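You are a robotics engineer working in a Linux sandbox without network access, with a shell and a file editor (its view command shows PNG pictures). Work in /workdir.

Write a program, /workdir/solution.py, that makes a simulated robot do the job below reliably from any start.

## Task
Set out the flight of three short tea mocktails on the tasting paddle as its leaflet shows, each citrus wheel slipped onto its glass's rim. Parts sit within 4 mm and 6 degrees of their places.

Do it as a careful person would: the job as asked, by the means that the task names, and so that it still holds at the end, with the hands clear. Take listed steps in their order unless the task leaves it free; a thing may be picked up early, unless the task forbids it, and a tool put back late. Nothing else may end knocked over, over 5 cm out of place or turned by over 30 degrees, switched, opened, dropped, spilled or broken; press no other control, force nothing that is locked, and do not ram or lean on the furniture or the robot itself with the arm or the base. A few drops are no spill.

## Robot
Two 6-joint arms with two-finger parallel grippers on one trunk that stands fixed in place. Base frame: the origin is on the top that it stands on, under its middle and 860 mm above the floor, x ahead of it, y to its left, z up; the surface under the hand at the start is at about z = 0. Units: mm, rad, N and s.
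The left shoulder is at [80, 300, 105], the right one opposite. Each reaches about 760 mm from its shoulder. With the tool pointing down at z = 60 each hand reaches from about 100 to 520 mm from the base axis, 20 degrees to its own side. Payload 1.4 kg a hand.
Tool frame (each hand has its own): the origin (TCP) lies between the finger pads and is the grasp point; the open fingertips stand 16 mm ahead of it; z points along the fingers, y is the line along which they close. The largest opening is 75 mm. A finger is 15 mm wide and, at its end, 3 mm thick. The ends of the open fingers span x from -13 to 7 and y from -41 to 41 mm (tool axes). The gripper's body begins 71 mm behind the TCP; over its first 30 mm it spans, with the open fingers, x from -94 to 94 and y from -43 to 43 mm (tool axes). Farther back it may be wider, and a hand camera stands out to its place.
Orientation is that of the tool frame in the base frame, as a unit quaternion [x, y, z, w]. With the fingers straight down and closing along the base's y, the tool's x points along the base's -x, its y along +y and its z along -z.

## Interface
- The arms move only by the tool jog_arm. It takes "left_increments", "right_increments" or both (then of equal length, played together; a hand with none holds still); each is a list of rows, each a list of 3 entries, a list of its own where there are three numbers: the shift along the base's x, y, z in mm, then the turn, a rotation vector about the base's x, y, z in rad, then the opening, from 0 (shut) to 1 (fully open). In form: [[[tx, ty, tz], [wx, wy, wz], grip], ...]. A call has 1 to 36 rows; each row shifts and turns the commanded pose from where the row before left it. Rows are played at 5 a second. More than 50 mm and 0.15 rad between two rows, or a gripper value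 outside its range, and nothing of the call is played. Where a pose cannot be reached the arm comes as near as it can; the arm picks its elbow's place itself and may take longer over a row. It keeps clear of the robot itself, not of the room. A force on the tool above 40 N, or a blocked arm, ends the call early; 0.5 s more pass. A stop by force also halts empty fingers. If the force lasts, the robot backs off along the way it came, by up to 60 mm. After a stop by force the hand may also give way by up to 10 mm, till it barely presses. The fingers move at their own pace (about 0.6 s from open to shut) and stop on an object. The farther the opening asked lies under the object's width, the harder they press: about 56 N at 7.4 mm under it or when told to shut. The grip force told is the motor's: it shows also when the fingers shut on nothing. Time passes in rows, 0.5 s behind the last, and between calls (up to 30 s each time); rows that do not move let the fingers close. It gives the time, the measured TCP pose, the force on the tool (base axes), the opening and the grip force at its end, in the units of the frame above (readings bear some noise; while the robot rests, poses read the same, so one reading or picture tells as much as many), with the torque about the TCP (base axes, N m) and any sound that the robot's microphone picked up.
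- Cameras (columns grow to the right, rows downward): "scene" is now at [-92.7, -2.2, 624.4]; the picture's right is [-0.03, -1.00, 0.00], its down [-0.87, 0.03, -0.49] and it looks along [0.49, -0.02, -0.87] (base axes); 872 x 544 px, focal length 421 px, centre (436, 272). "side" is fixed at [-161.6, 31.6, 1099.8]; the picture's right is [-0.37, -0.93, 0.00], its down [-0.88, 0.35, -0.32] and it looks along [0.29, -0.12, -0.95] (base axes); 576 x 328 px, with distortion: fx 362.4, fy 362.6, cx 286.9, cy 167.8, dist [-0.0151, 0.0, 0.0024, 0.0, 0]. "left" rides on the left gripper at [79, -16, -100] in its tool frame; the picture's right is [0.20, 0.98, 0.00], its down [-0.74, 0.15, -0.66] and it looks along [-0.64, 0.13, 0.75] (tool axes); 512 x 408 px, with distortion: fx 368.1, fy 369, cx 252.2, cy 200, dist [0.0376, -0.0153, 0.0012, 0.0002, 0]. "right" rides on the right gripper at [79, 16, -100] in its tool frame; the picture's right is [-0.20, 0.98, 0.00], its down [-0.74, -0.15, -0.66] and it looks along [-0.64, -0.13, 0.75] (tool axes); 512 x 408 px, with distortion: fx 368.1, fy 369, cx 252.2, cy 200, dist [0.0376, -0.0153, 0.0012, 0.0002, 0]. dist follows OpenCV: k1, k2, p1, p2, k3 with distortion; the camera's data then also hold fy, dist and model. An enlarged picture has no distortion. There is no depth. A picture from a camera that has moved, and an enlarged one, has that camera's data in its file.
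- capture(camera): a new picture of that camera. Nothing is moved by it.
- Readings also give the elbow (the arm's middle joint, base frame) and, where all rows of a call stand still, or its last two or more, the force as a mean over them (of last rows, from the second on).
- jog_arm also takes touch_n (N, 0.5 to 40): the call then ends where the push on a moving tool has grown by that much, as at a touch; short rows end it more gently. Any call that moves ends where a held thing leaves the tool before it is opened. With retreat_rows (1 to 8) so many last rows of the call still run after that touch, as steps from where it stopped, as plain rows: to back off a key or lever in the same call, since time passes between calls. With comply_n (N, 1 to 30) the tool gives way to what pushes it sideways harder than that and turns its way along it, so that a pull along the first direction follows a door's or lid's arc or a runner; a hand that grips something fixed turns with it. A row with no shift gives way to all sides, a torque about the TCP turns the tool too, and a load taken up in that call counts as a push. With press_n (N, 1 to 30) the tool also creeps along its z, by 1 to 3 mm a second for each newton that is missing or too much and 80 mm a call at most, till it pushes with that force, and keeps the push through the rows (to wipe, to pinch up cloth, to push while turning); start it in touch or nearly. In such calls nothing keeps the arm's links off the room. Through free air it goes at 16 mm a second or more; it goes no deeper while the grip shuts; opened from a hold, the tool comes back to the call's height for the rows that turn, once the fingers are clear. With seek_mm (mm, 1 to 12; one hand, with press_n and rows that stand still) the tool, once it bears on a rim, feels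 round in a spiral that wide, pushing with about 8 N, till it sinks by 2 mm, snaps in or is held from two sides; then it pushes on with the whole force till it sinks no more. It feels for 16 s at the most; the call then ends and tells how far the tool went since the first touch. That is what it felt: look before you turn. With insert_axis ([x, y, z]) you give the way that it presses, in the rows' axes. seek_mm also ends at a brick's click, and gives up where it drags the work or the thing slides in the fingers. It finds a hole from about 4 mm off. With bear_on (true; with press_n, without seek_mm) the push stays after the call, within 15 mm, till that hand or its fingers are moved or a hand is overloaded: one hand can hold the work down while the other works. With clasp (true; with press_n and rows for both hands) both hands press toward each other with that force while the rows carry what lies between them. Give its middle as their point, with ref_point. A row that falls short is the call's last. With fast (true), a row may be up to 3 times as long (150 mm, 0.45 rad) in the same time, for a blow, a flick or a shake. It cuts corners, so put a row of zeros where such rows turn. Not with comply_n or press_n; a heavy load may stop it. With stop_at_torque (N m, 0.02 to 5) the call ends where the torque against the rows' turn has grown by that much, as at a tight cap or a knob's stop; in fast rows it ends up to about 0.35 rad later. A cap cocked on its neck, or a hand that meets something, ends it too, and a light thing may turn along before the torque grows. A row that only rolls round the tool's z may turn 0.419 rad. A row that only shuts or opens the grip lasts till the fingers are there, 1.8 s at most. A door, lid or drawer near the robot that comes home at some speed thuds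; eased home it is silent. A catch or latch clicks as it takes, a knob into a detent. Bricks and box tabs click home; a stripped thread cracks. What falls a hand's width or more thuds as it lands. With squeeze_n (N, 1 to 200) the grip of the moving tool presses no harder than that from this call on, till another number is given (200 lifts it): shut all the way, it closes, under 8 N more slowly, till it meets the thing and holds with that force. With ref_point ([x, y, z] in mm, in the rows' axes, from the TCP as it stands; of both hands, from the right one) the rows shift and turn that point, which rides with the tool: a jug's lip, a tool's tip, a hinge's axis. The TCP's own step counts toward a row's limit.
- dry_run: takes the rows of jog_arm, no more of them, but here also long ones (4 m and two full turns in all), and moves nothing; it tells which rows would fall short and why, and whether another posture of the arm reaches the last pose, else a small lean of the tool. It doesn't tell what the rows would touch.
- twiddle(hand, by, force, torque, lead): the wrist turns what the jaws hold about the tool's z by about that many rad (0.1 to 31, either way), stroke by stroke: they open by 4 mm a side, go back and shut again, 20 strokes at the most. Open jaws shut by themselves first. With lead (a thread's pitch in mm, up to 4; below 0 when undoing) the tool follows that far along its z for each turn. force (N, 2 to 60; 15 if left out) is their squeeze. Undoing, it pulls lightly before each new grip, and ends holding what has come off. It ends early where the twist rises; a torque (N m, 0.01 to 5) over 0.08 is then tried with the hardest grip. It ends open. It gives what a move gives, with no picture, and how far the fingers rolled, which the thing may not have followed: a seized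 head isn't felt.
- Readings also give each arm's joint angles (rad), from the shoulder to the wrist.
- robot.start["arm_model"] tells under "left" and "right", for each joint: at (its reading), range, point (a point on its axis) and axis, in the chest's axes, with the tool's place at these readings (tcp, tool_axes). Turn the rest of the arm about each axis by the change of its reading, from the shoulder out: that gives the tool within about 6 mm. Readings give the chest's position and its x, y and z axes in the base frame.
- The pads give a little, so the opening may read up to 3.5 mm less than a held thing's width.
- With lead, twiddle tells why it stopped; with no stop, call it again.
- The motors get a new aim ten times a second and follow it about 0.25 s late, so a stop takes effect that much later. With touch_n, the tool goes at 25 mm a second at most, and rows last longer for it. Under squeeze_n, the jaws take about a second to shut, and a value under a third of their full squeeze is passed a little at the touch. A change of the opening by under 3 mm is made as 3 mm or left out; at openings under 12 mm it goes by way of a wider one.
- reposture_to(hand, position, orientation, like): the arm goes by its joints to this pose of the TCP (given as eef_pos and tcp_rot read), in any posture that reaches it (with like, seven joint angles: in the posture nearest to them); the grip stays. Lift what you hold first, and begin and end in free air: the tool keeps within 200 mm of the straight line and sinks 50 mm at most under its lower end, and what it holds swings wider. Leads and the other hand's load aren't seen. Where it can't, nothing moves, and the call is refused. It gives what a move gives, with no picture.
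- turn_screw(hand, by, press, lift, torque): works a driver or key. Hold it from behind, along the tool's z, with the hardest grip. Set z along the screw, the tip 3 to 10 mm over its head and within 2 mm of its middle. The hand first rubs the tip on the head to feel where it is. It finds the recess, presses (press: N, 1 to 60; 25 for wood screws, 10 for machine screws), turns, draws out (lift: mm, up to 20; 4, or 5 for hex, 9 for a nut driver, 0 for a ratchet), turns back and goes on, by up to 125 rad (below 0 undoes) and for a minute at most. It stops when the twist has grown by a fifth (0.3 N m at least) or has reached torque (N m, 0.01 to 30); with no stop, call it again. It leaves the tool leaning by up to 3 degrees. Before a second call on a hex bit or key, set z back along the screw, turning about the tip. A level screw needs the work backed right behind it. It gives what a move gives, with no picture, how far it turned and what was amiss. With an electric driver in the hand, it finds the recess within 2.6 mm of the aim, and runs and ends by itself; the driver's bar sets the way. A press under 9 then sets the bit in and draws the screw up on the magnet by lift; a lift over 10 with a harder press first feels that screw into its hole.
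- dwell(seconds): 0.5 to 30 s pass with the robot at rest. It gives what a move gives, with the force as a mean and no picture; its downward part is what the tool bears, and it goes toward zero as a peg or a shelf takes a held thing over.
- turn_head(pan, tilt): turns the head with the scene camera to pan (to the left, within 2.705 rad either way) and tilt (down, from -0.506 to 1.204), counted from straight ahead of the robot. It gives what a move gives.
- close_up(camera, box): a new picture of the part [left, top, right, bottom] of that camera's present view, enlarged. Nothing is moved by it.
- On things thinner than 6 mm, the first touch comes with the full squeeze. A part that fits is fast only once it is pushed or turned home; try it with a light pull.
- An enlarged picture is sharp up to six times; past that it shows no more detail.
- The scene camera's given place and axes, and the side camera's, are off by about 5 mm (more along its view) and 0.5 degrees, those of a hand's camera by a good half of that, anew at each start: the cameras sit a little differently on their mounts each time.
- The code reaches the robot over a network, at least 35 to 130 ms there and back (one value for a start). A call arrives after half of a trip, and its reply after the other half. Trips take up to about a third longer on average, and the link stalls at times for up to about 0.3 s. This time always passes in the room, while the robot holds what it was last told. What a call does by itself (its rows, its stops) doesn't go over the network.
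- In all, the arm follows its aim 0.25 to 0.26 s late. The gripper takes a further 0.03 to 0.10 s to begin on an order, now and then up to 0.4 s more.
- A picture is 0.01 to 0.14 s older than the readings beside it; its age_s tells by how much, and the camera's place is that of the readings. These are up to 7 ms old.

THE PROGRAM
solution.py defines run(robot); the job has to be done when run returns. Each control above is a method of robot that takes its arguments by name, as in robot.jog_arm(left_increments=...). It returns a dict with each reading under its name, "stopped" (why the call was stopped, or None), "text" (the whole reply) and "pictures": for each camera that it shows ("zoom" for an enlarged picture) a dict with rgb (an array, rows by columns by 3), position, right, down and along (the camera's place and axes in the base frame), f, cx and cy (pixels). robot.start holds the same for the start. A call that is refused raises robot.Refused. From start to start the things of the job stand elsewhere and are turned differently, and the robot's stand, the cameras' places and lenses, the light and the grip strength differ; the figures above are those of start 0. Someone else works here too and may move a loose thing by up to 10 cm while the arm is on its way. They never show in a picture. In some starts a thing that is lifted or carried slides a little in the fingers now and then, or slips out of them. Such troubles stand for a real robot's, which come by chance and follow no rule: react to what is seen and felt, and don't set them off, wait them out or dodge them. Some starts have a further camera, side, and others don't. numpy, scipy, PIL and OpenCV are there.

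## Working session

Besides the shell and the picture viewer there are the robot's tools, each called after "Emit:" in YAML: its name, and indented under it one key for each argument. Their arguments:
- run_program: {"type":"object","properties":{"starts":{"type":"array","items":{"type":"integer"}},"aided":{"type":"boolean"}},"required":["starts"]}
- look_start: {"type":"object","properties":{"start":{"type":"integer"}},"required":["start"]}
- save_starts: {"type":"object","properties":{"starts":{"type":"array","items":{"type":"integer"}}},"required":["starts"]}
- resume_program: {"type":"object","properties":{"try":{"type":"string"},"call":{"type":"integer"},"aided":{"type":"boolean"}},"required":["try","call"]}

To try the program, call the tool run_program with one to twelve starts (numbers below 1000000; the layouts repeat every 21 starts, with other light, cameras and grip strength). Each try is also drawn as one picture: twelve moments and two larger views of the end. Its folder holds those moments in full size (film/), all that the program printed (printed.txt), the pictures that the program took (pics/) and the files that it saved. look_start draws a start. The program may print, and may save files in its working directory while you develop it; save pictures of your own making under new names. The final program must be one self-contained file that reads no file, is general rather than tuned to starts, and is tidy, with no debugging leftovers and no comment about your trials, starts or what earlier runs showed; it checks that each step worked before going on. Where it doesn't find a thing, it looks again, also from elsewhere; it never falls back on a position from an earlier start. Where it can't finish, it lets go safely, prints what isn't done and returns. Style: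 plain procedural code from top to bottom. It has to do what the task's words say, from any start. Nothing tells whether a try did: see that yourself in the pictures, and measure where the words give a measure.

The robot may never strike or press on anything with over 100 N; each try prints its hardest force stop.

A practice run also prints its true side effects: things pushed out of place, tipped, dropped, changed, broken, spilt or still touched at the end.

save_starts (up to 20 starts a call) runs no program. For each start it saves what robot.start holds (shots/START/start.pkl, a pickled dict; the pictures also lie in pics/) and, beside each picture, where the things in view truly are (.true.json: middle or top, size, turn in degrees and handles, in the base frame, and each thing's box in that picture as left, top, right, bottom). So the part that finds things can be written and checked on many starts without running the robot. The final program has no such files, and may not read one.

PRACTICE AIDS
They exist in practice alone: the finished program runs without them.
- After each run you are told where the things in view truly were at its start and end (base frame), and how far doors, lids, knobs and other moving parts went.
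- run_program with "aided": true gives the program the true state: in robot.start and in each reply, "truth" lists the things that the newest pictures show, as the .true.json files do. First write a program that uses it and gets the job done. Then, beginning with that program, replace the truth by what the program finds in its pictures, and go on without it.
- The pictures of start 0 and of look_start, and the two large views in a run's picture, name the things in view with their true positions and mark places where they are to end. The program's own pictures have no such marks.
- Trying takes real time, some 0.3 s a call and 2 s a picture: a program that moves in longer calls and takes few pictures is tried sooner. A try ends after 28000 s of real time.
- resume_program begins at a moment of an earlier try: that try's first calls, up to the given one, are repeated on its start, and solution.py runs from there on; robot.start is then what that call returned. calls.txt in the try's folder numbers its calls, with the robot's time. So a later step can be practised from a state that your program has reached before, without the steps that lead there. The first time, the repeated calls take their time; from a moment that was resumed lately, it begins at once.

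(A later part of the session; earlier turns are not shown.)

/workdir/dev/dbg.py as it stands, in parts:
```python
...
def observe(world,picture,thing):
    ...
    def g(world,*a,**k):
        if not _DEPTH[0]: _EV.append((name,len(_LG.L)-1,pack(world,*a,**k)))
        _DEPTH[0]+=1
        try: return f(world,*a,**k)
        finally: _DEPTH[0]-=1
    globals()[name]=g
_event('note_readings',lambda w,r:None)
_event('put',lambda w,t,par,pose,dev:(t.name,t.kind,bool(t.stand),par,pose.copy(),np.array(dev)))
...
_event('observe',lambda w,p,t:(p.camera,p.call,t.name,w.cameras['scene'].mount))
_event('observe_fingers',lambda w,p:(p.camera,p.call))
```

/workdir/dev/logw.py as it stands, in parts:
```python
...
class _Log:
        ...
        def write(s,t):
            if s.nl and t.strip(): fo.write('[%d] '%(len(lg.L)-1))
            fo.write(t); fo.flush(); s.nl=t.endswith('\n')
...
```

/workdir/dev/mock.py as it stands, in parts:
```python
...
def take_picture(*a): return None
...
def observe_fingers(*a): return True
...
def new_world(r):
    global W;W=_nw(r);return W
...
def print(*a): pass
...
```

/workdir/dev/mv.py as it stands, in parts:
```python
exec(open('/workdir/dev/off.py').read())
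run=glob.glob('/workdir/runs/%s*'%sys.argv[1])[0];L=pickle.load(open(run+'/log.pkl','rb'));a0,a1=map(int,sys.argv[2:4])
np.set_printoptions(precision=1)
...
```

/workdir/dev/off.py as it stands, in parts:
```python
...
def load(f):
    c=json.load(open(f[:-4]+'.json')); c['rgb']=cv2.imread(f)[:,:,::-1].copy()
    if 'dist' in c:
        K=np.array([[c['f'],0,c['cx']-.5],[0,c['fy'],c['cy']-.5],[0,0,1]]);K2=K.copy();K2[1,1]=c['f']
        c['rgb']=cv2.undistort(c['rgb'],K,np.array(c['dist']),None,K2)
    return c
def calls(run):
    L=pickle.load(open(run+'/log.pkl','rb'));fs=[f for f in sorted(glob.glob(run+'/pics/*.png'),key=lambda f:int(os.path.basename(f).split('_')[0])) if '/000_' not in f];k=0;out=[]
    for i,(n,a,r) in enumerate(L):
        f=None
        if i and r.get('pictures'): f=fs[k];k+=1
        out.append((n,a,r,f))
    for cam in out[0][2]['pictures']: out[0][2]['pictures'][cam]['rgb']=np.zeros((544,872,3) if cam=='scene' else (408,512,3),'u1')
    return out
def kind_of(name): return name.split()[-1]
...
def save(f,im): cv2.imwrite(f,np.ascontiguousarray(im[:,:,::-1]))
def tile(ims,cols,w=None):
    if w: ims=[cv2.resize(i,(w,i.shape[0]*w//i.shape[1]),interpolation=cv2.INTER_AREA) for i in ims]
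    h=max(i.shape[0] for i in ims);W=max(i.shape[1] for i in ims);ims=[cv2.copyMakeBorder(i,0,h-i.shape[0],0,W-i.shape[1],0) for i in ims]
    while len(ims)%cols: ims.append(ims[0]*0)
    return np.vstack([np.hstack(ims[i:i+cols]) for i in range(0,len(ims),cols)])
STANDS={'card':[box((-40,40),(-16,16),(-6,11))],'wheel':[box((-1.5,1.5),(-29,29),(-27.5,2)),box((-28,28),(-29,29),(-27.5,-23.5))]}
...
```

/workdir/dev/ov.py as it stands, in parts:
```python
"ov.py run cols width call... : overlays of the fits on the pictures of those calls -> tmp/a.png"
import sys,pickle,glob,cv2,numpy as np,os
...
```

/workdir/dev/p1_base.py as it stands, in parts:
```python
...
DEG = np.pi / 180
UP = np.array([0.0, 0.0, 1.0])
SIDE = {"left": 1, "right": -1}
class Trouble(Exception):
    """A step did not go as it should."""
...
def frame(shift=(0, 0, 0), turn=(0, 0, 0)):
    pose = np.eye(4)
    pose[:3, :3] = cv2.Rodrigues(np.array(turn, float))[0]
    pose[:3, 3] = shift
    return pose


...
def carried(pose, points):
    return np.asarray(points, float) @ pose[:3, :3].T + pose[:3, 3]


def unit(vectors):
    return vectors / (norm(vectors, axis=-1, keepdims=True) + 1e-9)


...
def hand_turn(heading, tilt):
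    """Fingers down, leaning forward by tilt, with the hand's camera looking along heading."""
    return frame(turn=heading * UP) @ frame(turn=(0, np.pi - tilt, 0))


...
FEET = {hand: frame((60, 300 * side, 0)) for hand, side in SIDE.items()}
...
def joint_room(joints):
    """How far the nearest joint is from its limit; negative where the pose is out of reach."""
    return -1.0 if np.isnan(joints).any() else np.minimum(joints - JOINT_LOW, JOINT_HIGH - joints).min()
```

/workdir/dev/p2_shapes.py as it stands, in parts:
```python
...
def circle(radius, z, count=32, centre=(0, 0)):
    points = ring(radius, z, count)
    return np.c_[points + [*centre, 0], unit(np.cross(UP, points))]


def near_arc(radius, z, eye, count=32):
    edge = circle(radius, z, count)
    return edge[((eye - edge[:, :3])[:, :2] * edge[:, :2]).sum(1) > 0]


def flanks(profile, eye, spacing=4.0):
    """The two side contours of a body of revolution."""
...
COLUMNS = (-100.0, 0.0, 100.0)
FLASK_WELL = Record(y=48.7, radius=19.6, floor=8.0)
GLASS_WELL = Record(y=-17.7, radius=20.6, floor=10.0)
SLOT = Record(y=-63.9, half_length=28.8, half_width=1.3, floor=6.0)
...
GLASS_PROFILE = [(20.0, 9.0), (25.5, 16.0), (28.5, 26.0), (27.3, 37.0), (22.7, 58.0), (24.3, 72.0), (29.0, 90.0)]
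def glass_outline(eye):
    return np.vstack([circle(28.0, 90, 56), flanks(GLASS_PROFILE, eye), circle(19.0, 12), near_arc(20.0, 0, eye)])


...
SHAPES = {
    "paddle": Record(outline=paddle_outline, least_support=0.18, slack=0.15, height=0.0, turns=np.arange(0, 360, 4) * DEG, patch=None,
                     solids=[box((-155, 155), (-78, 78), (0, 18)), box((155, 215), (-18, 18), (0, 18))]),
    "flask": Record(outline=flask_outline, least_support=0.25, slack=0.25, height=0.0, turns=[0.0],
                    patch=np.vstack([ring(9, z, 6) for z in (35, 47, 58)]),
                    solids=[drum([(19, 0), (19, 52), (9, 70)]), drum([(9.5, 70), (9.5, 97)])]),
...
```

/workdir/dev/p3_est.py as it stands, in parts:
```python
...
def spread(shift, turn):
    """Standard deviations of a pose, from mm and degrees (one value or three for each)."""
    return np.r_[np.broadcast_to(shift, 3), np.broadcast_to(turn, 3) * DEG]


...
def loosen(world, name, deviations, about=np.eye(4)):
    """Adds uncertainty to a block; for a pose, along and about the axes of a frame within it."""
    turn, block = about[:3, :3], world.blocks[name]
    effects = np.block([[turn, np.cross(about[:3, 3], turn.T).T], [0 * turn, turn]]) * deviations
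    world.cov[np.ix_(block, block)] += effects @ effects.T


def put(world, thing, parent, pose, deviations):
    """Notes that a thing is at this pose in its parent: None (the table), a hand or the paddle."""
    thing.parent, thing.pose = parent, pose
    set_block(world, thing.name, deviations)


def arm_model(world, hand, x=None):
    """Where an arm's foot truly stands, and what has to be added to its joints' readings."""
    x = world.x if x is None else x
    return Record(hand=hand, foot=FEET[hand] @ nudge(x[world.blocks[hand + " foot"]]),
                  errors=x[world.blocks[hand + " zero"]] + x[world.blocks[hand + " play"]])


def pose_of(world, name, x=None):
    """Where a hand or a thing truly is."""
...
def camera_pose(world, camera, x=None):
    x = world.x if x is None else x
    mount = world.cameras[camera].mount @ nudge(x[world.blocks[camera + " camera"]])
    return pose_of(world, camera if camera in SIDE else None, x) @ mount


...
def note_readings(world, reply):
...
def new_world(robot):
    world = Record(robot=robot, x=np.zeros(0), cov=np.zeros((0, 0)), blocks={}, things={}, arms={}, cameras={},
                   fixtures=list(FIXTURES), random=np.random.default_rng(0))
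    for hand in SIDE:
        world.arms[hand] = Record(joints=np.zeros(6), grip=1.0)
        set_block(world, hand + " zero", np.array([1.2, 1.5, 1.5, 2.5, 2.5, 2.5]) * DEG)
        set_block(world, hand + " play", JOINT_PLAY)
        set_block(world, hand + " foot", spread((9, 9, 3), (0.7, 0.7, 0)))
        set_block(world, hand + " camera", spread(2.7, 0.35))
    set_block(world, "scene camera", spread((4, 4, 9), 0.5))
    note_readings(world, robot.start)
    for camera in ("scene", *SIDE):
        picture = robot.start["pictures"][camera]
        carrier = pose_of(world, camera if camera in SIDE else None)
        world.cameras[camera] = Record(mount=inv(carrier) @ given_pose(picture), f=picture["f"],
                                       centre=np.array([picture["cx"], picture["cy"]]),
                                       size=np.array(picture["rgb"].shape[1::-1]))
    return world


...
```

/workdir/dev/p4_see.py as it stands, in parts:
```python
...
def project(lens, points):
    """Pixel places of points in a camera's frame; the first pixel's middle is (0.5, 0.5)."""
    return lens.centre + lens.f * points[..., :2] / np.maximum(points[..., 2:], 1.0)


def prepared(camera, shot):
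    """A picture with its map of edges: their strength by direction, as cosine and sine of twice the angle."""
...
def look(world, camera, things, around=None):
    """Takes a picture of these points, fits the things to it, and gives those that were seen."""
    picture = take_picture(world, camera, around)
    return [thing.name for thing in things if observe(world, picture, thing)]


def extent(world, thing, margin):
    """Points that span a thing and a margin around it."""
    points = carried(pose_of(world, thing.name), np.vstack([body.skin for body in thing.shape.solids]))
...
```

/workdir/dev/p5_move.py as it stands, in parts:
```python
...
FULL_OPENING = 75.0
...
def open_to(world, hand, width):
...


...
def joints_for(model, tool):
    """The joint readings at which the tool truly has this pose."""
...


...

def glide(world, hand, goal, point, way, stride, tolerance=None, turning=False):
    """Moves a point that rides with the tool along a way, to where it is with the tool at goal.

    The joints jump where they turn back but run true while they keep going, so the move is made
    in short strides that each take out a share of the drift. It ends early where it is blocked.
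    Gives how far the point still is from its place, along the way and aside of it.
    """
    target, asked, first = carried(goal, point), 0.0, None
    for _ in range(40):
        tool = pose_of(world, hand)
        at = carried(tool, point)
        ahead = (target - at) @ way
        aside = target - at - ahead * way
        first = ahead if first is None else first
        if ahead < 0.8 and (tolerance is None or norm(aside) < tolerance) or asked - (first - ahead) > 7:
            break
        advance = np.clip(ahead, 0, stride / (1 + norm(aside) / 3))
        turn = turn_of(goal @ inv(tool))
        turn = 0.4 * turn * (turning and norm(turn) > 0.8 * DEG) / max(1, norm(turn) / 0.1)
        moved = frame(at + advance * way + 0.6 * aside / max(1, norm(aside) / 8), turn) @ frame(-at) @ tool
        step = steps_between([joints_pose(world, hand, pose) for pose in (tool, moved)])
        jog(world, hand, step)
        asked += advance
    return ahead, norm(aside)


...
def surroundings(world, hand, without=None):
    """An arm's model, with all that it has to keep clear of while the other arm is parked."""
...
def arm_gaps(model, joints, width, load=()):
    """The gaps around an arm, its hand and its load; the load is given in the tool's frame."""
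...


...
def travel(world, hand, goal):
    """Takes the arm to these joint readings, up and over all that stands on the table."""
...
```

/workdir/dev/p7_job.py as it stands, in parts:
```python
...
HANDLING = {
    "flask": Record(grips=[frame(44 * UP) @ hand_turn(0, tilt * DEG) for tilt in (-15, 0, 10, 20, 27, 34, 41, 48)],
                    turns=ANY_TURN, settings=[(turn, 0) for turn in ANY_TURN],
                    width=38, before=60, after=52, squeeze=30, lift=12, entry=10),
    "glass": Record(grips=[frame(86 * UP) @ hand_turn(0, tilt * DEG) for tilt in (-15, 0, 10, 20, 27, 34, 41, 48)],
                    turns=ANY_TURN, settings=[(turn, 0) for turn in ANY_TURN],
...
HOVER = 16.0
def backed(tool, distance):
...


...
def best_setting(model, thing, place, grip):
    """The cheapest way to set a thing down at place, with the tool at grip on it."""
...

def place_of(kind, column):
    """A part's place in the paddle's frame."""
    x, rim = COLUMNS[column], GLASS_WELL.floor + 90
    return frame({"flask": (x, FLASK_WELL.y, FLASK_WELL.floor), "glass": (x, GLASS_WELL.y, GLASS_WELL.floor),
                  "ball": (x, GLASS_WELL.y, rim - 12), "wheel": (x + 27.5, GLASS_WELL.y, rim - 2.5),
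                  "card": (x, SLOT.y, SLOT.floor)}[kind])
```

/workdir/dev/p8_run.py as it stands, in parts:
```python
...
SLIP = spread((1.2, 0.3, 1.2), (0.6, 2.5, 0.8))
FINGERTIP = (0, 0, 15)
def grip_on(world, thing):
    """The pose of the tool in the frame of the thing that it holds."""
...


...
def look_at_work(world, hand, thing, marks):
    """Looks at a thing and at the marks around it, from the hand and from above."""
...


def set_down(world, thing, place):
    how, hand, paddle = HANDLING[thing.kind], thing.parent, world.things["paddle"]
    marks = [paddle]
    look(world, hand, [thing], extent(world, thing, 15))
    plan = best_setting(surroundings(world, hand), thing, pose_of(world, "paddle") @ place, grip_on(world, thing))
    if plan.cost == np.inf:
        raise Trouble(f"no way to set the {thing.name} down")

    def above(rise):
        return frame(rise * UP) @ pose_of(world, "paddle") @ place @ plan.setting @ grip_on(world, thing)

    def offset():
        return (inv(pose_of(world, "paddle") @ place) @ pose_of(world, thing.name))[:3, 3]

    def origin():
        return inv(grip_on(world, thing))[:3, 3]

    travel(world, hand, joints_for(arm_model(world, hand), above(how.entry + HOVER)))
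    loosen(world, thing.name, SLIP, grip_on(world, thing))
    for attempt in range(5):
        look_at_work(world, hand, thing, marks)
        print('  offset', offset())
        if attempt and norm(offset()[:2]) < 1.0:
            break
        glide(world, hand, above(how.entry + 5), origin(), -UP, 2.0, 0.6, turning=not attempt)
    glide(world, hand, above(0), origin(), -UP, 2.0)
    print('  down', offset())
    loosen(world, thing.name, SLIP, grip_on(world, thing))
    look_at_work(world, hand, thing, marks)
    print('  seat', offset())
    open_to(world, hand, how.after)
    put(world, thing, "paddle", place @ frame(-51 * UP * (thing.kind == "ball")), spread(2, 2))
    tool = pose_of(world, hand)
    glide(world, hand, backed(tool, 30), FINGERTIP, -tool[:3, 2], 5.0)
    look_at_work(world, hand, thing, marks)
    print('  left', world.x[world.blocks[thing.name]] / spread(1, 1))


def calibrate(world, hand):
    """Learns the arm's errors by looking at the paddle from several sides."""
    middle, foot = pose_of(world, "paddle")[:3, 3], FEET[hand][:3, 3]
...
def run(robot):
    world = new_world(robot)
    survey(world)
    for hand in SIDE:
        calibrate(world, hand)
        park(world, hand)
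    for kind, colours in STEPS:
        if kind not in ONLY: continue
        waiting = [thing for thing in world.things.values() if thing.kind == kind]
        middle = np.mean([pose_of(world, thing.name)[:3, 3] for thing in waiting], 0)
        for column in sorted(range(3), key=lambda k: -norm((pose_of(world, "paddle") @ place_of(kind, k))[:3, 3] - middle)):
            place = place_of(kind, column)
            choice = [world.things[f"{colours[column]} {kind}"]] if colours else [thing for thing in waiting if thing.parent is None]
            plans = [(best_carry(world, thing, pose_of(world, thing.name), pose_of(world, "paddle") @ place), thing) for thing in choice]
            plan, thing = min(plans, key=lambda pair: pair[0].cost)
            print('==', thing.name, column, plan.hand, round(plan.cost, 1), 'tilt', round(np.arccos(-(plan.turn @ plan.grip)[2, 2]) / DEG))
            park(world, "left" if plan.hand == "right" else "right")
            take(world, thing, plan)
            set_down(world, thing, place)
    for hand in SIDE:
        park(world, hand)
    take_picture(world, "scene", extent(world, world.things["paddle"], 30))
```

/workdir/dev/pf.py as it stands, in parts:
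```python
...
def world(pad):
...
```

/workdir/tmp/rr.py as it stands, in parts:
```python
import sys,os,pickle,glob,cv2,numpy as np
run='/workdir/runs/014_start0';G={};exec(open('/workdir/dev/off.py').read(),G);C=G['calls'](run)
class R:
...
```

```bash
cd /workdir; cat > dev/rep.py <<'EOF'
"replay(run) : generator over the estimator events of a run, with the present program parts"
exec(open('/workdir/dev/off.py').read())
MID={'paddle':(30,0,9),'flask':(0,0,48.5),'glass':(0,0,45),'card':(0,0,20)}
_fo=fit_outline;_last=[None]
def fit_outline(*a):
    _last[0]=_fo(*a);return _last[0]
def replay(run,upto=1e9):
    run=glob.glob('/workdir/runs/%s*'%run)[0];C=calls(run);E=pickle.load(open(run+'/events.pkl','rb'));w=new_world(Record(start=C[0][2]));pic=None
    for name,call,a in E:
        if call>upto: return
        if name=='note_readings':
            if call: note_readings(w,C[call][2])
        elif name=='loosen': loosen(w,*a)
        elif name=='put':
            n,kd,stand,par,pose,dev=a;th=w.things.setdefault(n,Record(name=n,kind=kd,shape=SHAPES[kd]));th.stand=list(STANDS.get(kd,[]))*stand;put(w,th,par,pose,dev)
        else:
            if pic is None or pic.call!=a[1]:
                sh=dict(C[a[1]][2]['pictures']['zoom']);sh['rgb']=cv2.imread(C[a[1]][3])[:,:,::-1].copy();pic=prepared(a[0],sh);pic.call=a[1]
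            if name=='observe_fingers': observe_fingers(w,pic);continue
            w.cameras['scene'].mount=a[3];th=w.things[a[2]];ok=observe(w,pic,th);P=pose_of(w,th.name);c=carried(P,MID.get(th.kind,(0,0,0)))
            T=[t for t in C[a[1]][2].get('truth') or [] if kind_of(t['name'])==th.kind];t=min(T,key=lambda t:norm(c-t['centre'])) if T else None
            if t and norm(c-t['centre'])>25: t=None
            yield Record(w=w,call=a[1],pic=pic,thing=th,ok=ok,fit=_last[0],rel=inv(camera_pose(w,a[0]))@P,pose=P,truth=t,err=c-t['centre'] if t else None)
def rectified(pic,rel,half=36,low=-22,high=112,s=4):
    "picture on the plane through the thing's axis, facing the eye"
    eye=inv(rel)[:3,3];u=unit(np.cross(UP,eye));U,Z=np.meshgrid(np.arange(-half,half,1/s)+.5/s,np.arange(high,low,-1/s)-.5/s)
    M=lambda p:project(pic,carried(rel,p))
    im=cv2.remap(pic.rgb,(M(U[...,None]*u+Z[...,None]*UP)-.5).astype('f4'),None,cv2.INTER_CUBIC)
    n=unit(eye*(1,1,0))
    def to(p):
        q=eye+(p-eye)*((eye@n)/((eye-p)@n))[:,None];return np.c_[(q@u+half)*s,(high-q[:,2])*s]
    return im,to
def facing(pic,rel,mid=(0,0,45),hw=36,hh=62,s=4):
    "picture on the plane across the line of sight"
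    eye=inv(rel)[:3,3];mid=np.array(mid,float);n=unit(eye-mid);u=unit(np.cross(UP,n));v=np.cross(n,u)
    U,V=np.meshgrid(np.arange(-hw,hw,1/s)+.5/s,np.arange(hh,-hh,-1/s)-.5/s)
    im=cv2.remap(pic.rgb,(project(pic,carried(rel,mid+U[...,None]*u+V[...,None]*v))-.5).astype('f4'),None,cv2.INTER_CUBIC)
    def to(p):
        q=eye+(p-eye)*(((eye-mid)@n)/((eye-p)@n))[:,None]-mid;return np.c_[(q@u+hw)*s,(hh-q@v)*s]
    return im,to
def dots(im,px,col=(0,255,0),r=12):
    for u in px-.5: cv2.circle(im,(int(u[0]*16),int(u[1]*16)),r,col,-1,16,4)
    return im
EOF
cat > tmp/g1.py <<'EOF'
exec(open('/workdir/dev/rep.py').read())
out=[]
for r in replay('014'):
    if r.thing.kind=='glass' and r.fit: out.append((r.call,r.thing.name,r.thing.parent,r.pic.camera,r.pic.rgb,r.pic.f,r.pic.centre,r.rel))
pickle.dump(out,open('tmp/g.pkl','wb'))
for o in out:
    e=inv(o[7])[:3,3]-(0,0,45);print(o[0],o[1][-1],o[2],o[3],round(np.degrees(np.arctan2(e[2],norm(e[:2])))),round(norm(e)),end=' | ')
EOF
export OMP_NUM_THREADS=1 OPENBLAS_NUM_THREADS=1; time python3 tmp/g1.py
```

```text
6 1 None scene 47 783 | 6 2 None scene 47 779 | 6 3 None scene 44 813 | 7 1 None scene 47 782 | 7 2 None scene 47 779 | 7 3 None scene 44 812 | 227 2 None left 50 217 | 229 2 None left 51 193 | 237 2 None left 48 168 | 248 2 left left 43 152 | 251 2 left left 42 153 | 252 2 left scene 52 674 | 260 2 left left 43 153 | 261 2 left scene 53 682 | 275 2 left left 41 151 | 276 2 left scene 53 691 | 288 2 paddle left 45 180 | 289 2 paddle scene 53 691 | 292 1 None left 57 220 | 294 1 None left 59 199 | 302 1 None left 55 174 | 314 1 left left 52 157 | 316 1 left left 50 157 | 317 1 left scene 51 668 | 327 1 left left 50 157 | 328 1 left scene 53 679 | 341 1 left left 53 159 | 342 1 left scene 56 686 | 345 1 paddle left 58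 152 | 346 1 paddle scene 59 685 | 349 3 None left 58 213 | 351 3 None left 58 202 | 359 3 None left 56 176 | 371 3 left left 52 157 | 373 3 left left 52 157 | 374 3 left scene 50 678 | 386 3 left left 52 157 | 387 3 left scene 51 691 | 399 3 left left 51 156 | 400 3 left scene 51 700 | 404 3 paddle left 52 157 | 405 3 paddle scene 52 701 | 
real	0m17.900s
user	0m18.064s
sys	0m0.412s
```

```bash
cd /workdir; cat > tmp/g2.py <<'EOF'
exec(open('/workdir/dev/rep.py').read())
O=pickle.load(open('tmp/g.pkl','rb'));ims=[]
for c in (227,248,288,292,349,371,404,289,374,405):
    o=[o for o in O if o[0]==c][0];pic=Record(rgb=o[4],f=o[5],centre=o[6]);im,to=facing(pic,o[7],hh=58,s=4.2)
    im=np.clip((im.astype('f4')-im.mean())*1.6+130,0,255).astype('u1')
    dots(im,to(glass_outline(inv(o[7])[:3,3])[:,:3]),r=9);cv2.putText(im,str(c),(4,16),0,.6,(255,255,255),2);ims.append(im)
save('tmp/a.png',tile(ims,5))
EOF
python3 tmp/g2.py
```

```text
(no output)
```

View /workdir/tmp/a.png

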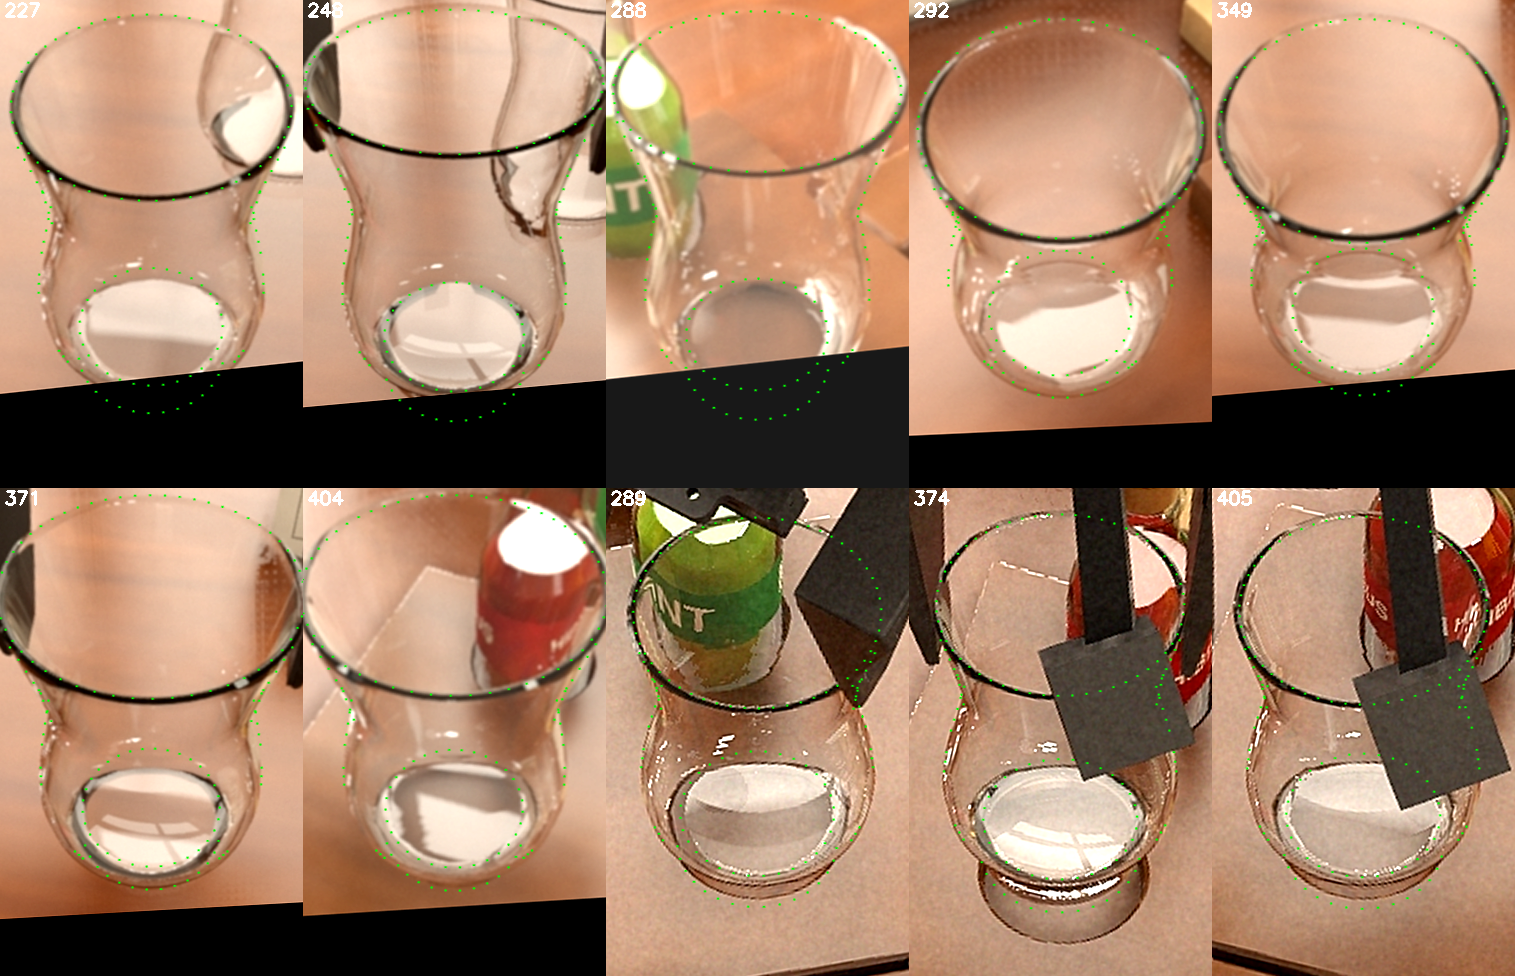

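```bash
cd /workdir; python3 - <<'EOF'
import re
def sub(f,a,b):
    s=open('dev/'+f).read();assert a in s,(f,a);open('dev/'+f,'w').write(s.replace(a,b))
sub('p2_shapes.py','radius=20.6, floor=10.0','radius=20.6, floor=12.0')
sub('p2_shapes.py','[circle(28.0, 90, 56), flanks(GLASS_PROFILE, eye), circle(19.0, 12), near_arc(20.0, 0, eye)]','[circle(29.0, 90, 40), circle(26.8, 90, 40), flanks(GLASS_PROFILE, eye), near_arc(20.0, 0, eye)]')
sub('p5_move.py','tolerance=None, turning=False):','tolerance=None, turning=False, give=18.0):')
sub('p5_move.py','asked - (first - ahead) > 7','asked - (first - ahead) > give')
sub('p7_job.py','''def place_of(kind, column):
    """A part's place in the paddle's frame."""
    x, rim = COLUMNS[column], GLASS_WELL.floor + 90
    return frame({"flask": (x, FLASK_WELL.y, FLASK_WELL.floor), "glass": (x, GLASS_WELL.y, GLASS_WELL.floor),
                  "ball": (x, GLASS_WELL.y, rim - 12), "wheel": (x + 27.5, GLASS_WELL.y, rim - 2.5),
                  "card": (x, SLOT.y, SLOT.floor)}[kind])
''','''def place_of(world, kind, column):
    """What a part goes on, and the part's pose on that."""
    x = COLUMNS[column]
    if kind in ("ball", "wheel"):
        return Record(on=world.done["glass", column].name, pose=frame({"ball": (0, 0, 78), "wheel": (27.9, 0, 88)}[kind]))
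    hollow = {"flask": FLASK_WELL, "glass": GLASS_WELL, "card": SLOT}[kind]
    return Record(on="paddle", pose=frame((x, hollow.y, hollow.floor)))


def spot(world, place):
    return pose_of(world, place.on) @ place.pose
''')
sub('p3_est.py','things={}, arms={}','things={}, done={}, arms={}')
s=open('dev/p8_run.py').read()
a=s.index('def set_down');b=s.index('STEPS =')
s=s[:a]+'''def set_down(world, thing, place):
    how, hand = HANDLING[thing.kind], thing.parent
    marks = [world.things[name] for name in sorted({"paddle", place.on}, reverse=True)]
    look(world, hand, [thing], extent(world, thing, 15))
    plan = best_setting(surroundings(world, hand), thing, spot(world, place), grip_on(world, thing))
    if plan.cost == np.inf:
        raise Trouble(f"no way to set the {thing.name} down")

    def above(rise):
        return frame(rise * UP) @ spot(world, place) @ plan.setting @ grip_on(world, thing)

    def offset():
        return (inv(spot(world, place)) @ pose_of(world, thing.name))[:3, 3]

    def origin():
        return inv(grip_on(world, thing))[:3, 3]

    travel(world, hand, joints_for(arm_model(world, hand), above(how.entry + HOVER)))
    loosen(world, thing.name, SLIP, grip_on(world, thing))
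    for attempt in range(5):
        look_at_work(world, hand, thing, marks)
        print('  offset', offset())
        if attempt and norm(offset()[:2]) < 1.0:
            break
        glide(world, hand, above(how.entry + 5), origin(), -UP, 2.0, 0.6, turning=not attempt)
    glide(world, hand, above(0), origin(), -UP, 2.0, give=4.5)
    print('  down', offset())
    loosen(world, thing.name, SLIP, grip_on(world, thing))
    look_at_work(world, hand, thing, marks)
    print('  seat', offset())
    open_to(world, hand, how.after)
    put(world, thing, place.on, place.pose @ frame(-51 * UP * (thing.kind == "ball")), spread(1.5, 2))
    tool = pose_of(world, hand)
    glide(world, hand, backed(tool, 30), FINGERTIP, -tool[:3, 2], 5.0)
    look_at_work(world, hand, thing, marks)
    print('  left', world.x[world.blocks[thing.name]] / spread(1, 1))
    if thing.kind in ("flask", "glass"):
        put(world, thing, place.on, place.pose, spread((0.4, 0.4, 0.1), 0.1))


def viewpoint(world, hand, target, swing):
    """Joint readings for a look at a target from above, with the arm swung about this far aside from it."""
    model, foot = surroundings(world, hand), FEET[hand][:3, 3]
    for attempt in range(400):
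        aside, reach, height, tilt = (swing, 300, 165, 10 * DEG) + world.random.normal(0, (0.2, 40, 20, 0.15)) * attempt / 100
        out = np.arctan2(*(target - foot)[1::-1]) - SIDE[hand] * aside
        place = foot + (reach * np.cos(out), reach * np.sin(out), height)
        joints = joints_for(model, frame(place) @ hand_turn(np.arctan2(*(target - place)[1::-1]), tilt))
        if joint_room(joints) > 0.04 and arm_gaps(model, joints, FULL_OPENING).min() > 28:
            return joints
    raise Trouble(f"no room for the {hand} hand to look from")


def calibrate(world, hand):
    """Learns the arm's errors by looking at the paddle from several sides."""
    for swing in (0, 0.3, -0.75):
        travel(world, hand, viewpoint(world, hand, pose_of(world, "paddle")[:3, 3], swing))
        picture = take_picture(world, hand)
        observe_fingers(world, picture)
        observe(world, picture, world.things["paddle"])


'''+s[b:]
s=s.replace('(pose_of(world, "paddle") @ place_of(kind, k))[:3, 3]','spot(world, place_of(world, kind, k))[:3, 3]').replace('place = place_of(kind, column)','place = place_of(world, kind, column)').replace('pose_of(world, "paddle") @ place), thing)','spot(world, place)), thing)').replace("            set_down(world, thing, place)\n","            set_down(world, thing, place)\n            world.done[kind, column] = thing\n")
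open('dev/p8_run.py','w').write(s)
EOF
export OMP_NUM_THREADS=1 OPENBLAS_NUM_THREADS=1; (timeout 550 python3 dev/mock.py 0 1 2 3 4 5 6 7 8 9 > tmp/m1.txt 2>&1 &  timeout 550 python3 dev/mock.py 10 11 12 13 14 15 16 17 18 19 > tmp/m2.txt 2>&1; wait); cat tmp/m1.txt tmp/m2.txt;  dev/build.sh "ONLY=('flask','glass','ball','wheel','card')"
```

```text
0 fL0/1 (7s) fR10/0 fR10/0 gL20/1 gL10/1 gL10/0 bL10/20 bL10/20 bL5/20 wR30/8 wR10/6 wR10/6 cL41/9 cR34/9 cR20/12 55s 668
1 fR10/0 fR10/0 fR10/0 gR0/1 (6s) gL20/1 gL10/0 bR10/20 bL10/20 bL15/20 wR10/6 wR10/5 wR10/6 cR34/11 cL41/8 cR20/13 37s 671
2 fL27/2 fR10/0 fR15/1 gL20/0 gL10/0 gL10/0 bR5/20 bL10/20 bL15/20 wR20/6 wR10/6 wR10/6 cL41/9 cR20/12 cR41/8 38s 673
3 fR10/0 fR10/0 fR10/0 gR10/1 gL20/1 gL10/0 bR10/20 bL10/20 bL5/20 wR10/6 wR10/6 wR0/6 cL41/8 cR34/10 cR20/13 40s 667
4 fL10/0 fR27/1 fR10/0 gL10/0 gL10/0 gL10/0 bL10/20 bL10/20 bL5/20 wR40/9 wR30/6 wR20/6 cL20/13 cL41/10 cR27/13 42s 665
5 fR15/5 fR10/0 fR10/0 gL10/0 gL10/0 gL0/1 bL10/20 bL10/20 bL10/23 wR30/7 wR10/6 wR10/6 cL41/9 cR34/9 cR20/13 45s 669
6 fL20/1 fR10/0 fR10/0 gR10/0 gL10/0 gL10/0 bL10/20 bL10/20 bL10/20 wR30/7 wR10/6 wR10/6 cL41/9 cR34/9 cR20/13 43s 668
7 fL34/3 fR20/0 fR10/0 gL10/0 gL10/1 gL10/0 bL10/20 bL10/20 bL10/20 wR30/7 wR20/6 wR10/6 cL20/13 cL41/9 cR20/12 45s 670
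8 fR10/0 fR10/0 fR10/0 gL34/2 gL20/1 gL10/0 bR10/20 bL10/20 bL40/23 wR20/6 wR10/6 wR10/6 cR20/13 cR20/13 cR41/9 38s 665
9 fR10/0 fR10/0 fR10/0 gR27/1 gL20/1 gL10/0 bR10/20 bL10/20 bL5/20 wR10/6 wR10/6 wR10/6 cR34/10 cR20/12 cL41/8 41s 667
10 fR10/0 fR10/0 fR10/0 gR20/0 gL20/1 gL10/0 bR10/20 bL5/20 bL15/20 wR10/6 wR10/6 wR10/6 cL41/9 cR34/10 cR20/13 45s 669
11 fL34/2 fL15/2 fR10/0 gL10/0 gL10/0 gL10/0 bL10/20 bL5/20 bL22/20 wR40/9 wR20/6 wR10/6 cL41/10 cR41/9 cR20/12 34s 668
12 fR20/0 fR10/0 fR10/0 gR20/0 gL10/0 gL10/0 bR5/20 bL10/20 bL15/20 wR20/6 wR10/6 wR10/6 cR34/10 cL41/8 cR20/12 31s 667
13 fR20/0 fR10/0 fR15/1 gL20/1 gL10/0 gL10/0 bR5/20 bL10/20 !! ValueError('min() iterable argument is empty') line [127] 25s 341
14 fR10/0 fR10/0 fR10/0 gL41/3 gL27/1 gL10/0 bR10/20 bR22/21 bL5/20 wR10/6 wR10/5 wR10/6 cR10/26 !! AttributeError("'types.SimpleNamespace' object has no attribute 'hand'") line [128] 30s 582
15 fL10/1 (18s) fR20/0 fR10/0 gL10/0 gL20/1 gL10/1 bL10/20 bL5/20 bL5/20 wR40/9 wR20/6 wR10/6 cL41/10 cR41/10 cR20/12 63s 670
16 fR10/0 fR10/0 fR10/0 gR34/2 gL20/1 gL0/2 bR10/20 bL10/20 bL15/20 wR20/6 wR10/6 wR10/6 cL41/9 cR34/10 cR20/13 46s 669
17 fR20/0 fR10/0 fR10/0 gR10/0 gL10/0 gL10/0 bL5/20 bL10/20 bL15/20 wR20/6 wR10/6 wR10/6 cL41/9 cR34/9 cR20/12 47s 664
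18 fR41/3 fR20/1 fL10/1 gL10/0 gL10/0 gL10/0 bL10/20 bL10/20 bL10/20 wR40/9 wR20/6 wR10/6 cL20/13 cL41/10 cL20/13 42s 664
19 fR41/3 fR27/2 fR10/0 gL10/0 gL10/0 gL10/0 bL10/20 bL10/20 bL10/20 wR40/9 wL20/6 wL20/6 cL20/14 cL41/10 cR27/12 38s 665
built
```

Emit:
run_program:
  starts: [0,2]
  aided: true

```text
start 0: the program ran to its end; ended at 1262 s after 1080 calls; force stops 0; side effects: none; picture: runs/015_start0/film.png
truly, at the start (base frame, mm): tasting paddle middle [332.0, -9.0, 9.0], turned -92.0 degrees; small tulip glass middle [400.0, 229.0, 45.0], turned -12.0 degrees; ice ball middle [319.0, 243.0, 15.0], turned 102.0 degrees; orange wheel middle [335.0, -280.0, 27.0], turned -88.0 degrees; red mocktail flask middle [66.0, -104.0, 49.0], turned 22.0 degrees; red name card middle [460.0, 15.0, 26.0], turned -90.0 degrees; small tulip glass middle [317.0, 351.0, 45.0], turned -83.0 degrees; ice ball middle [382.0, 454.0, 15.0], turned -25.0 degrees; lemon wheel middle [219.0, -285.0, 27.0], turned -88.0 degrees; yellow mocktail flask middle [268.0, -449.0, 49.0], turned 3.0 degrees; yellow name card middle [459.0, -61.0, 26.0], turned -90.0 degrees; small tulip glass middle [398.0, 318.0, 45.0], turned -80.0 degrees; ice ball middle [107.0, 103.0, 15.0], turned 100.0 degrees; lime wheel middle [277.0, -283.0, 27.0], turned -88.0 degrees; green mocktail flask middle [446.0, -297.0, 49.0], turned 177.0 degrees; green name card middle [460.0, 91.0, 26.0], turned -90.0 degrees
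truly, at the end (base frame, mm): tasting paddle middle [332.0, -9.0, 9.0], turned -92.0 degrees; small tulip glass middle [316.0, 22.0, 57.0], turned -14.0 degrees; ice ball middle [312.0, 26.0, 39.0], turned 42.0 degrees; orange wheel middle [317.0, 96.0, 98.0], turned -92.0 degrees; red mocktail flask middle [386.0, 119.0, 57.0], turned -10.0 degrees; red name card middle [272.0, 122.0, 28.0], turned -92.0 degrees; small tulip glass middle [313.0, -79.0, 57.0], turned -99.0 degrees; ice ball middle [320.0, 119.0, 39.0], turned -91.0 degrees; lemon wheel middle [316.0, -6.0, 98.0], turned -92.0 degrees; yellow mocktail flask middle [382.0, 19.0, 57.0], turned 75.0 degrees; yellow name card middle [270.0, 24.0, 28.0], turned -92.0 degrees; small tulip glass middle [320.0, 121.0, 57.0], turned -100.0 degrees; ice ball middle [313.0, -88.0, 39.0], turned 24.0 degrees; lime wheel middle [311.0, -104.0, 98.0], turned -91.0 degrees; green mocktail flask middle [377.0, -81.0, 57.0], turned -154.0 degrees; green name card middle [265.0, -76.0, 28.0], turned -92.0 degrees

start 2: the program ran to its end; ended at 154 s after 113 calls; force stops 0; side effects: none; picture: runs/015_start2/film.png
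truly, at the start (base frame, mm): tasting paddle middle [306.0, -19.0, 9.0], turned -88.0 degrees; small tulip glass middle [378.0, 226.0, 45.0], turned 47.0 degrees; ice ball middle [455.0, 188.0, 15.0], turned 172.0 degrees; orange wheel middle [403.0, -278.0, 27.0], turned -100.0 degrees; red mocktail flask middle [146.0, -229.0, 49.0], turned 105.0 degrees; red name card middle [443.0, -37.0, 26.0], turned -95.0 degrees; small tulip glass middle [304.0, 420.0, 45.0], turned -10.0 degrees; ice ball middle [141.0, 31.0, 15.0], turned 142.0 degrees; lemon wheel middle [289.0, -257.0, 27.0], turned -100.0 degrees; yellow mocktail flask middle [309.0, -420.0, 49.0], turned 121.0 degrees; yellow name card middle [437.0, -112.0, 26.0], turned -95.0 degrees; small tulip glass middle [441.0, 319.0, 45.0], turned 15.0 degrees; ice ball middle [144.0, 89.0, 15.0], turned -17.0 degrees; lime wheel middle [346.0, -267.0, 27.0], turned -100.0 degrees; green mocktail flask middle [157.0, -335.0, 49.0], turned 96.0 degrees; green name card middle [450.0, 39.0, 26.0], turned -95.0 degrees
truly, at the end (base frame, mm): tasting paddle middle [306.0, -19.0, 9.0], turned -88.0 degrees; small tulip glass middle [378.0, 226.0, 45.0], turned 47.0 degrees; ice ball middle [455.0, 188.0, 15.0], turned 172.0 degrees; orange wheel middle [403.0, -278.0, 27.0], turned -100.0 degrees; red mocktail flask middle [146.0, -229.0, 49.0], turned 105.0 degrees; red name card middle [443.0, -37.0, 26.0], turned -95.0 degrees; small tulip glass middle [304.0, 420.0, 45.0], turned -10.0 degrees; ice ball middle [141.0, 31.0, 15.0], turned 142.0 degrees; lemon wheel middle [289.0, -257.0, 27.0], turned -100.0 degrees; yellow mocktail flask middle [309.0, -420.0, 49.0], turned 121.0 degrees; yellow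 name card middle [437.0, -112.0, 26.0], turned -95.0 degrees; small tulip glass middle [441.0, 319.0, 45.0], turned 15.0 degrees; ice ball middle [144.0, 89.0, 15.0], turned -17.0 degrees; lime wheel middle [346.0, -267.0, 27.0], turned -100.0 degrees; green mocktail flask middle [157.0, -335.0, 49.0], turned 96.0 degrees; green name card middle [450.0, 39.0, 26.0], turned -95.0 degrees
Traceback (most recent call last):
  File "solution.py", line 1207, in run
    try: _run(lg)
         ~~~~^^^^
  File "solution.py", line 1120, in run
    take(world, thing, plan)
    ~~~~^^^^^^^^^^^^^^^^^^^^
  File "solution.py", line 1023, in take
    raise Trouble(f"the fingers did not close on the {thing.name}")
<run_path>.Trouble: the fingers did not close on the red flask
```

View /workdir/runs/015_start0/film.png

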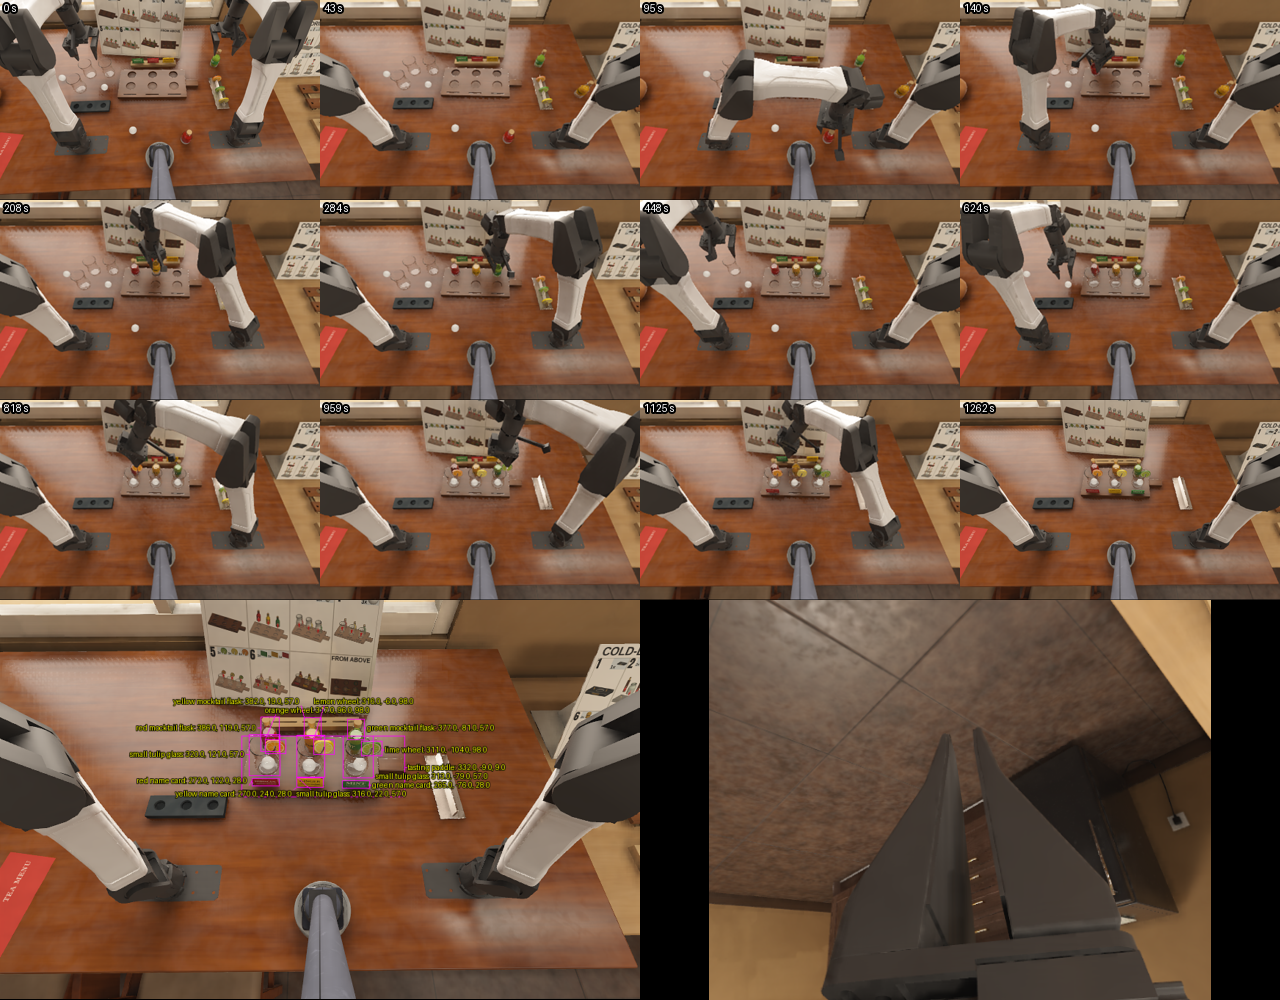

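```bash
cd /workdir; cut -c1-130 runs/015_start2/log.txt | head -30; grep -n "wheel 0\|wheel 2" runs/015_start0/log.txt | head -3; awk '/== .* wheel/{f=1} f' runs/015_start0/log.txt | grep -v "travel\|paddle" | cut -c1-120 | head -32
```

```text
[9]   travel left [253.4  70.7 165.7] miss [-0.4 -0.2  0.7]
    l paddle  0.38/324 [21.2  2.4 12.3  0.8 -4.7  3.6] err [-0.8  0.1  0. ] tilt 0/0.0
[11]   travel left [191.   19.2 163.8] miss [-0.5 -0.1 -0.7]
    l paddle  0.33/338 [ 3.5 -1.7  1.   0.3 -0.4 -0.2] err [-0.8  0.1  0. ] tilt 0/0.0
[13]   travel left [359.4 265.1 164.4] miss [ 1.3  1.5 -0.9]
    l paddle  0.42/340 [-3.2 -6.  -3.2 -0.6  0.5 -0.3] err [-0.8  0.1  0. ] tilt 0/0.0
[16]   travel left [-73.3 497.  222.8] miss [-0.2 -2.  -0.2]
[18]   travel right [244.7 -63.5 164.6] miss [-0.6  0.6 -0.4]
    r paddle  0.32/355 [-11.7   0.5   6.2   1.2   0.4   3.4] err [-0.8  0.1  0. ] tilt 0/0.0
[20]   travel right [194.  -14.4 160.3] miss [ 0.4 -0.1  1.4]
    r paddle  0.33/336 [-2.5 -0.5  0.  -0.   0.3  0.3] err [-0.8  0.1  0. ] tilt 0/0.0
[22]   travel right [ 359.7 -254.6  163.7] miss [ 2.8 -1.5 -1.3]
    r paddle  0.36/326 [ 5.7 -1.7 -2.6 -0.3 -0.1  0.2] err [-0.9  0.1  0. ] tilt 0/0.0
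[25]   travel right [ -78.2 -506.7  225.9] miss [-0.5  2.1 -0.1]
[25] == red flask 0 left 1.4 tilt 27
[28]   travel left [ 156.5 -186.8  149.1] miss [21.8  9.2  4.2]
    l red flask  0.47/51 [ 0.6 -2.6  4.3 -0.7  0.1  0.1] err [0.8 0.4 0. ] tilt 0/0.0
[30]   travel left [ 156.4 -187.4  146. ] miss [19.8 23.6 61.1]
    l red flask  0.55/46 [-0.7 -0.1  0.5 -0.1  0.  -0.1] err [0.7 0.5 0. ] tilt 0/0.0
[71]   glide 82.8 34.5 in 40
    l red flask  0.53/48 [-0.2 -0.4  0.6 -0.1  0.   0.1] err [0.7 0.6 0. ] tilt 0/0.0
[112]   glide 102.0 34.8 in 40
[113]   shut 0.0 10.5
[113] Traceback (most recent call last):
  File "solution.py", line 1207, in run
    try: _run(lg)
         ~~~~^^^^
  File "solution.py", line 1120, in run
    take(world, thing, plan)
    ~~~~^^^^^^^^^^^^^^^^^^^^
373:[627] == orange wheel 0 right 7.6 tilt 30
470:[783] == lime wheel 2 right 6.2 tilt 10
[627] == orange wheel 0 right 7.6 tilt 30
    r orange wheel  0.58/24 [-0.6 -1.6  0.1 -0.2  0.1  0.5] err [ 0.2 -0.7 -0.3] tilt 0/0.0
    r orange wheel  0.67/51 [-0.4 -0.5 -0.  -0.2  0.1  0.2] err [ 0.4 -0.6 -0.3] tilt 0/0.0
[641]   glide -0.3 0.8 in 7
    r orange wheel  0.75/50 [-0.5 -0.7 -0.1 -0.1  0.1  0.2] err [ 0.3 -0.5 -0.3] tilt 0/0.0
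[647]   glide -0.0 0.4 in 5
[648]   shut 4.0 4.8
[658]   glide -0.2 0.4 in 10
    r orange wheel  0.35/38 [ 1.3  0.2 -0.2  0.  -1.1 -0.9] err [-1.2  1.5 -1.5] tilt 0/1.2
    r glass 3  0.45/100 [-1.   0.8  2.1  0.1  0.3 -0.1] err [-0.6 -0.5 -0. ] tilt 0/0.0
    r orange wheel  0.37/39 [ 0.7 -0.1  0.2 -0.2 -0.7 -0.1] err [-0.1  4.2 -1.3] tilt 2/0.4
    s glass 3  0.40/100 [-0. -0.  0.  0. -0. -0.] err [-0.6 -0.5 -0. ] tilt 0/0.0
    s orange wheel  0.40/74 [-3.3  0.2  3.1 -0.   1.7  0.1] err [-0.4 -0.1  1.8] tilt 1/1.4
[663]   offset [ 1.8 -1.7 40.8]
[671]   glide 0.4 0.5 in 8
    r glass 3  0.47/99 [-0.4  1.5  0.8  0.1  0.2 -0.1] err [-0.6 -0.5 -0. ] tilt 0/0.0
    r orange wheel  0.33/41 [ 0.1 -0.  -0.1 -0.2  0.1 -0.2] err [-0.7  1.   1.8] tilt 1/0.8
    s glass 3  0.40/98 [ 0. -0. -0.  0. -0. -0.] err [-0.6 -0.5 -0. ] tilt 0/0.0
    s orange wheel  0.43/73 [-0.4  0.1  0.2  0.1 -0.6  0.1] err [-0.8 -0.4  1. ] tilt 0/0.3
[673]   offset [ 1.1 -1.1 28. ]
[678]   glide -1.1 0.2 in 5
    r glass 3  0.46/95 [ 0.2  0.1 -0.3 -0.  -0.  -0. ] err [-0.6 -0.5 -0. ] tilt 0/0.0
    r orange wheel  0.31/40 [ 0.1 -0.  -0.1 -0.1  0.1 -0.1] err [-0.6  0.9  1.3] tilt 0/0.6
    s glass 3  0.38/99 [-0. -0. -0.  0. -0. -0.] err [-0.6 -0.5 -0. ] tilt 0/0.0
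    s orange wheel  0.40/73 [-0.4  0.1  0.1  0.1 -0.2  0.1] err [-0.7  0.5  1.4] tilt 0/0.6
[680]   offset [ 0.2 -0.  27.4]
[699]   glide -0.1 0.4 in 19
[699]   down [ 0.3  0.3 -0.1]
    r glass 3  0.31/97 [ 0.   0.1  0.  -0.   0.   0. ] err [-0.6  0.5 -0. ] tilt 1/0.0
    r orange wheel  0.27/41 [ 1.2 -0.1  0.3 -0.3 -1.1 -0.5] err [-1.  -0.2  1.6] tilt 6/3.1
    s glass 3  0.30/85 [ 0.  0.  0. -0. -0. -0.] err [-0.6  0.5 -0. ] tilt 1/0.0
    s orange wheel  0.38/73 [ 0.1  0.   0.  -0.   1.4  0.4] err [-1.  -0.1  1.7] tilt 6/1.9
```

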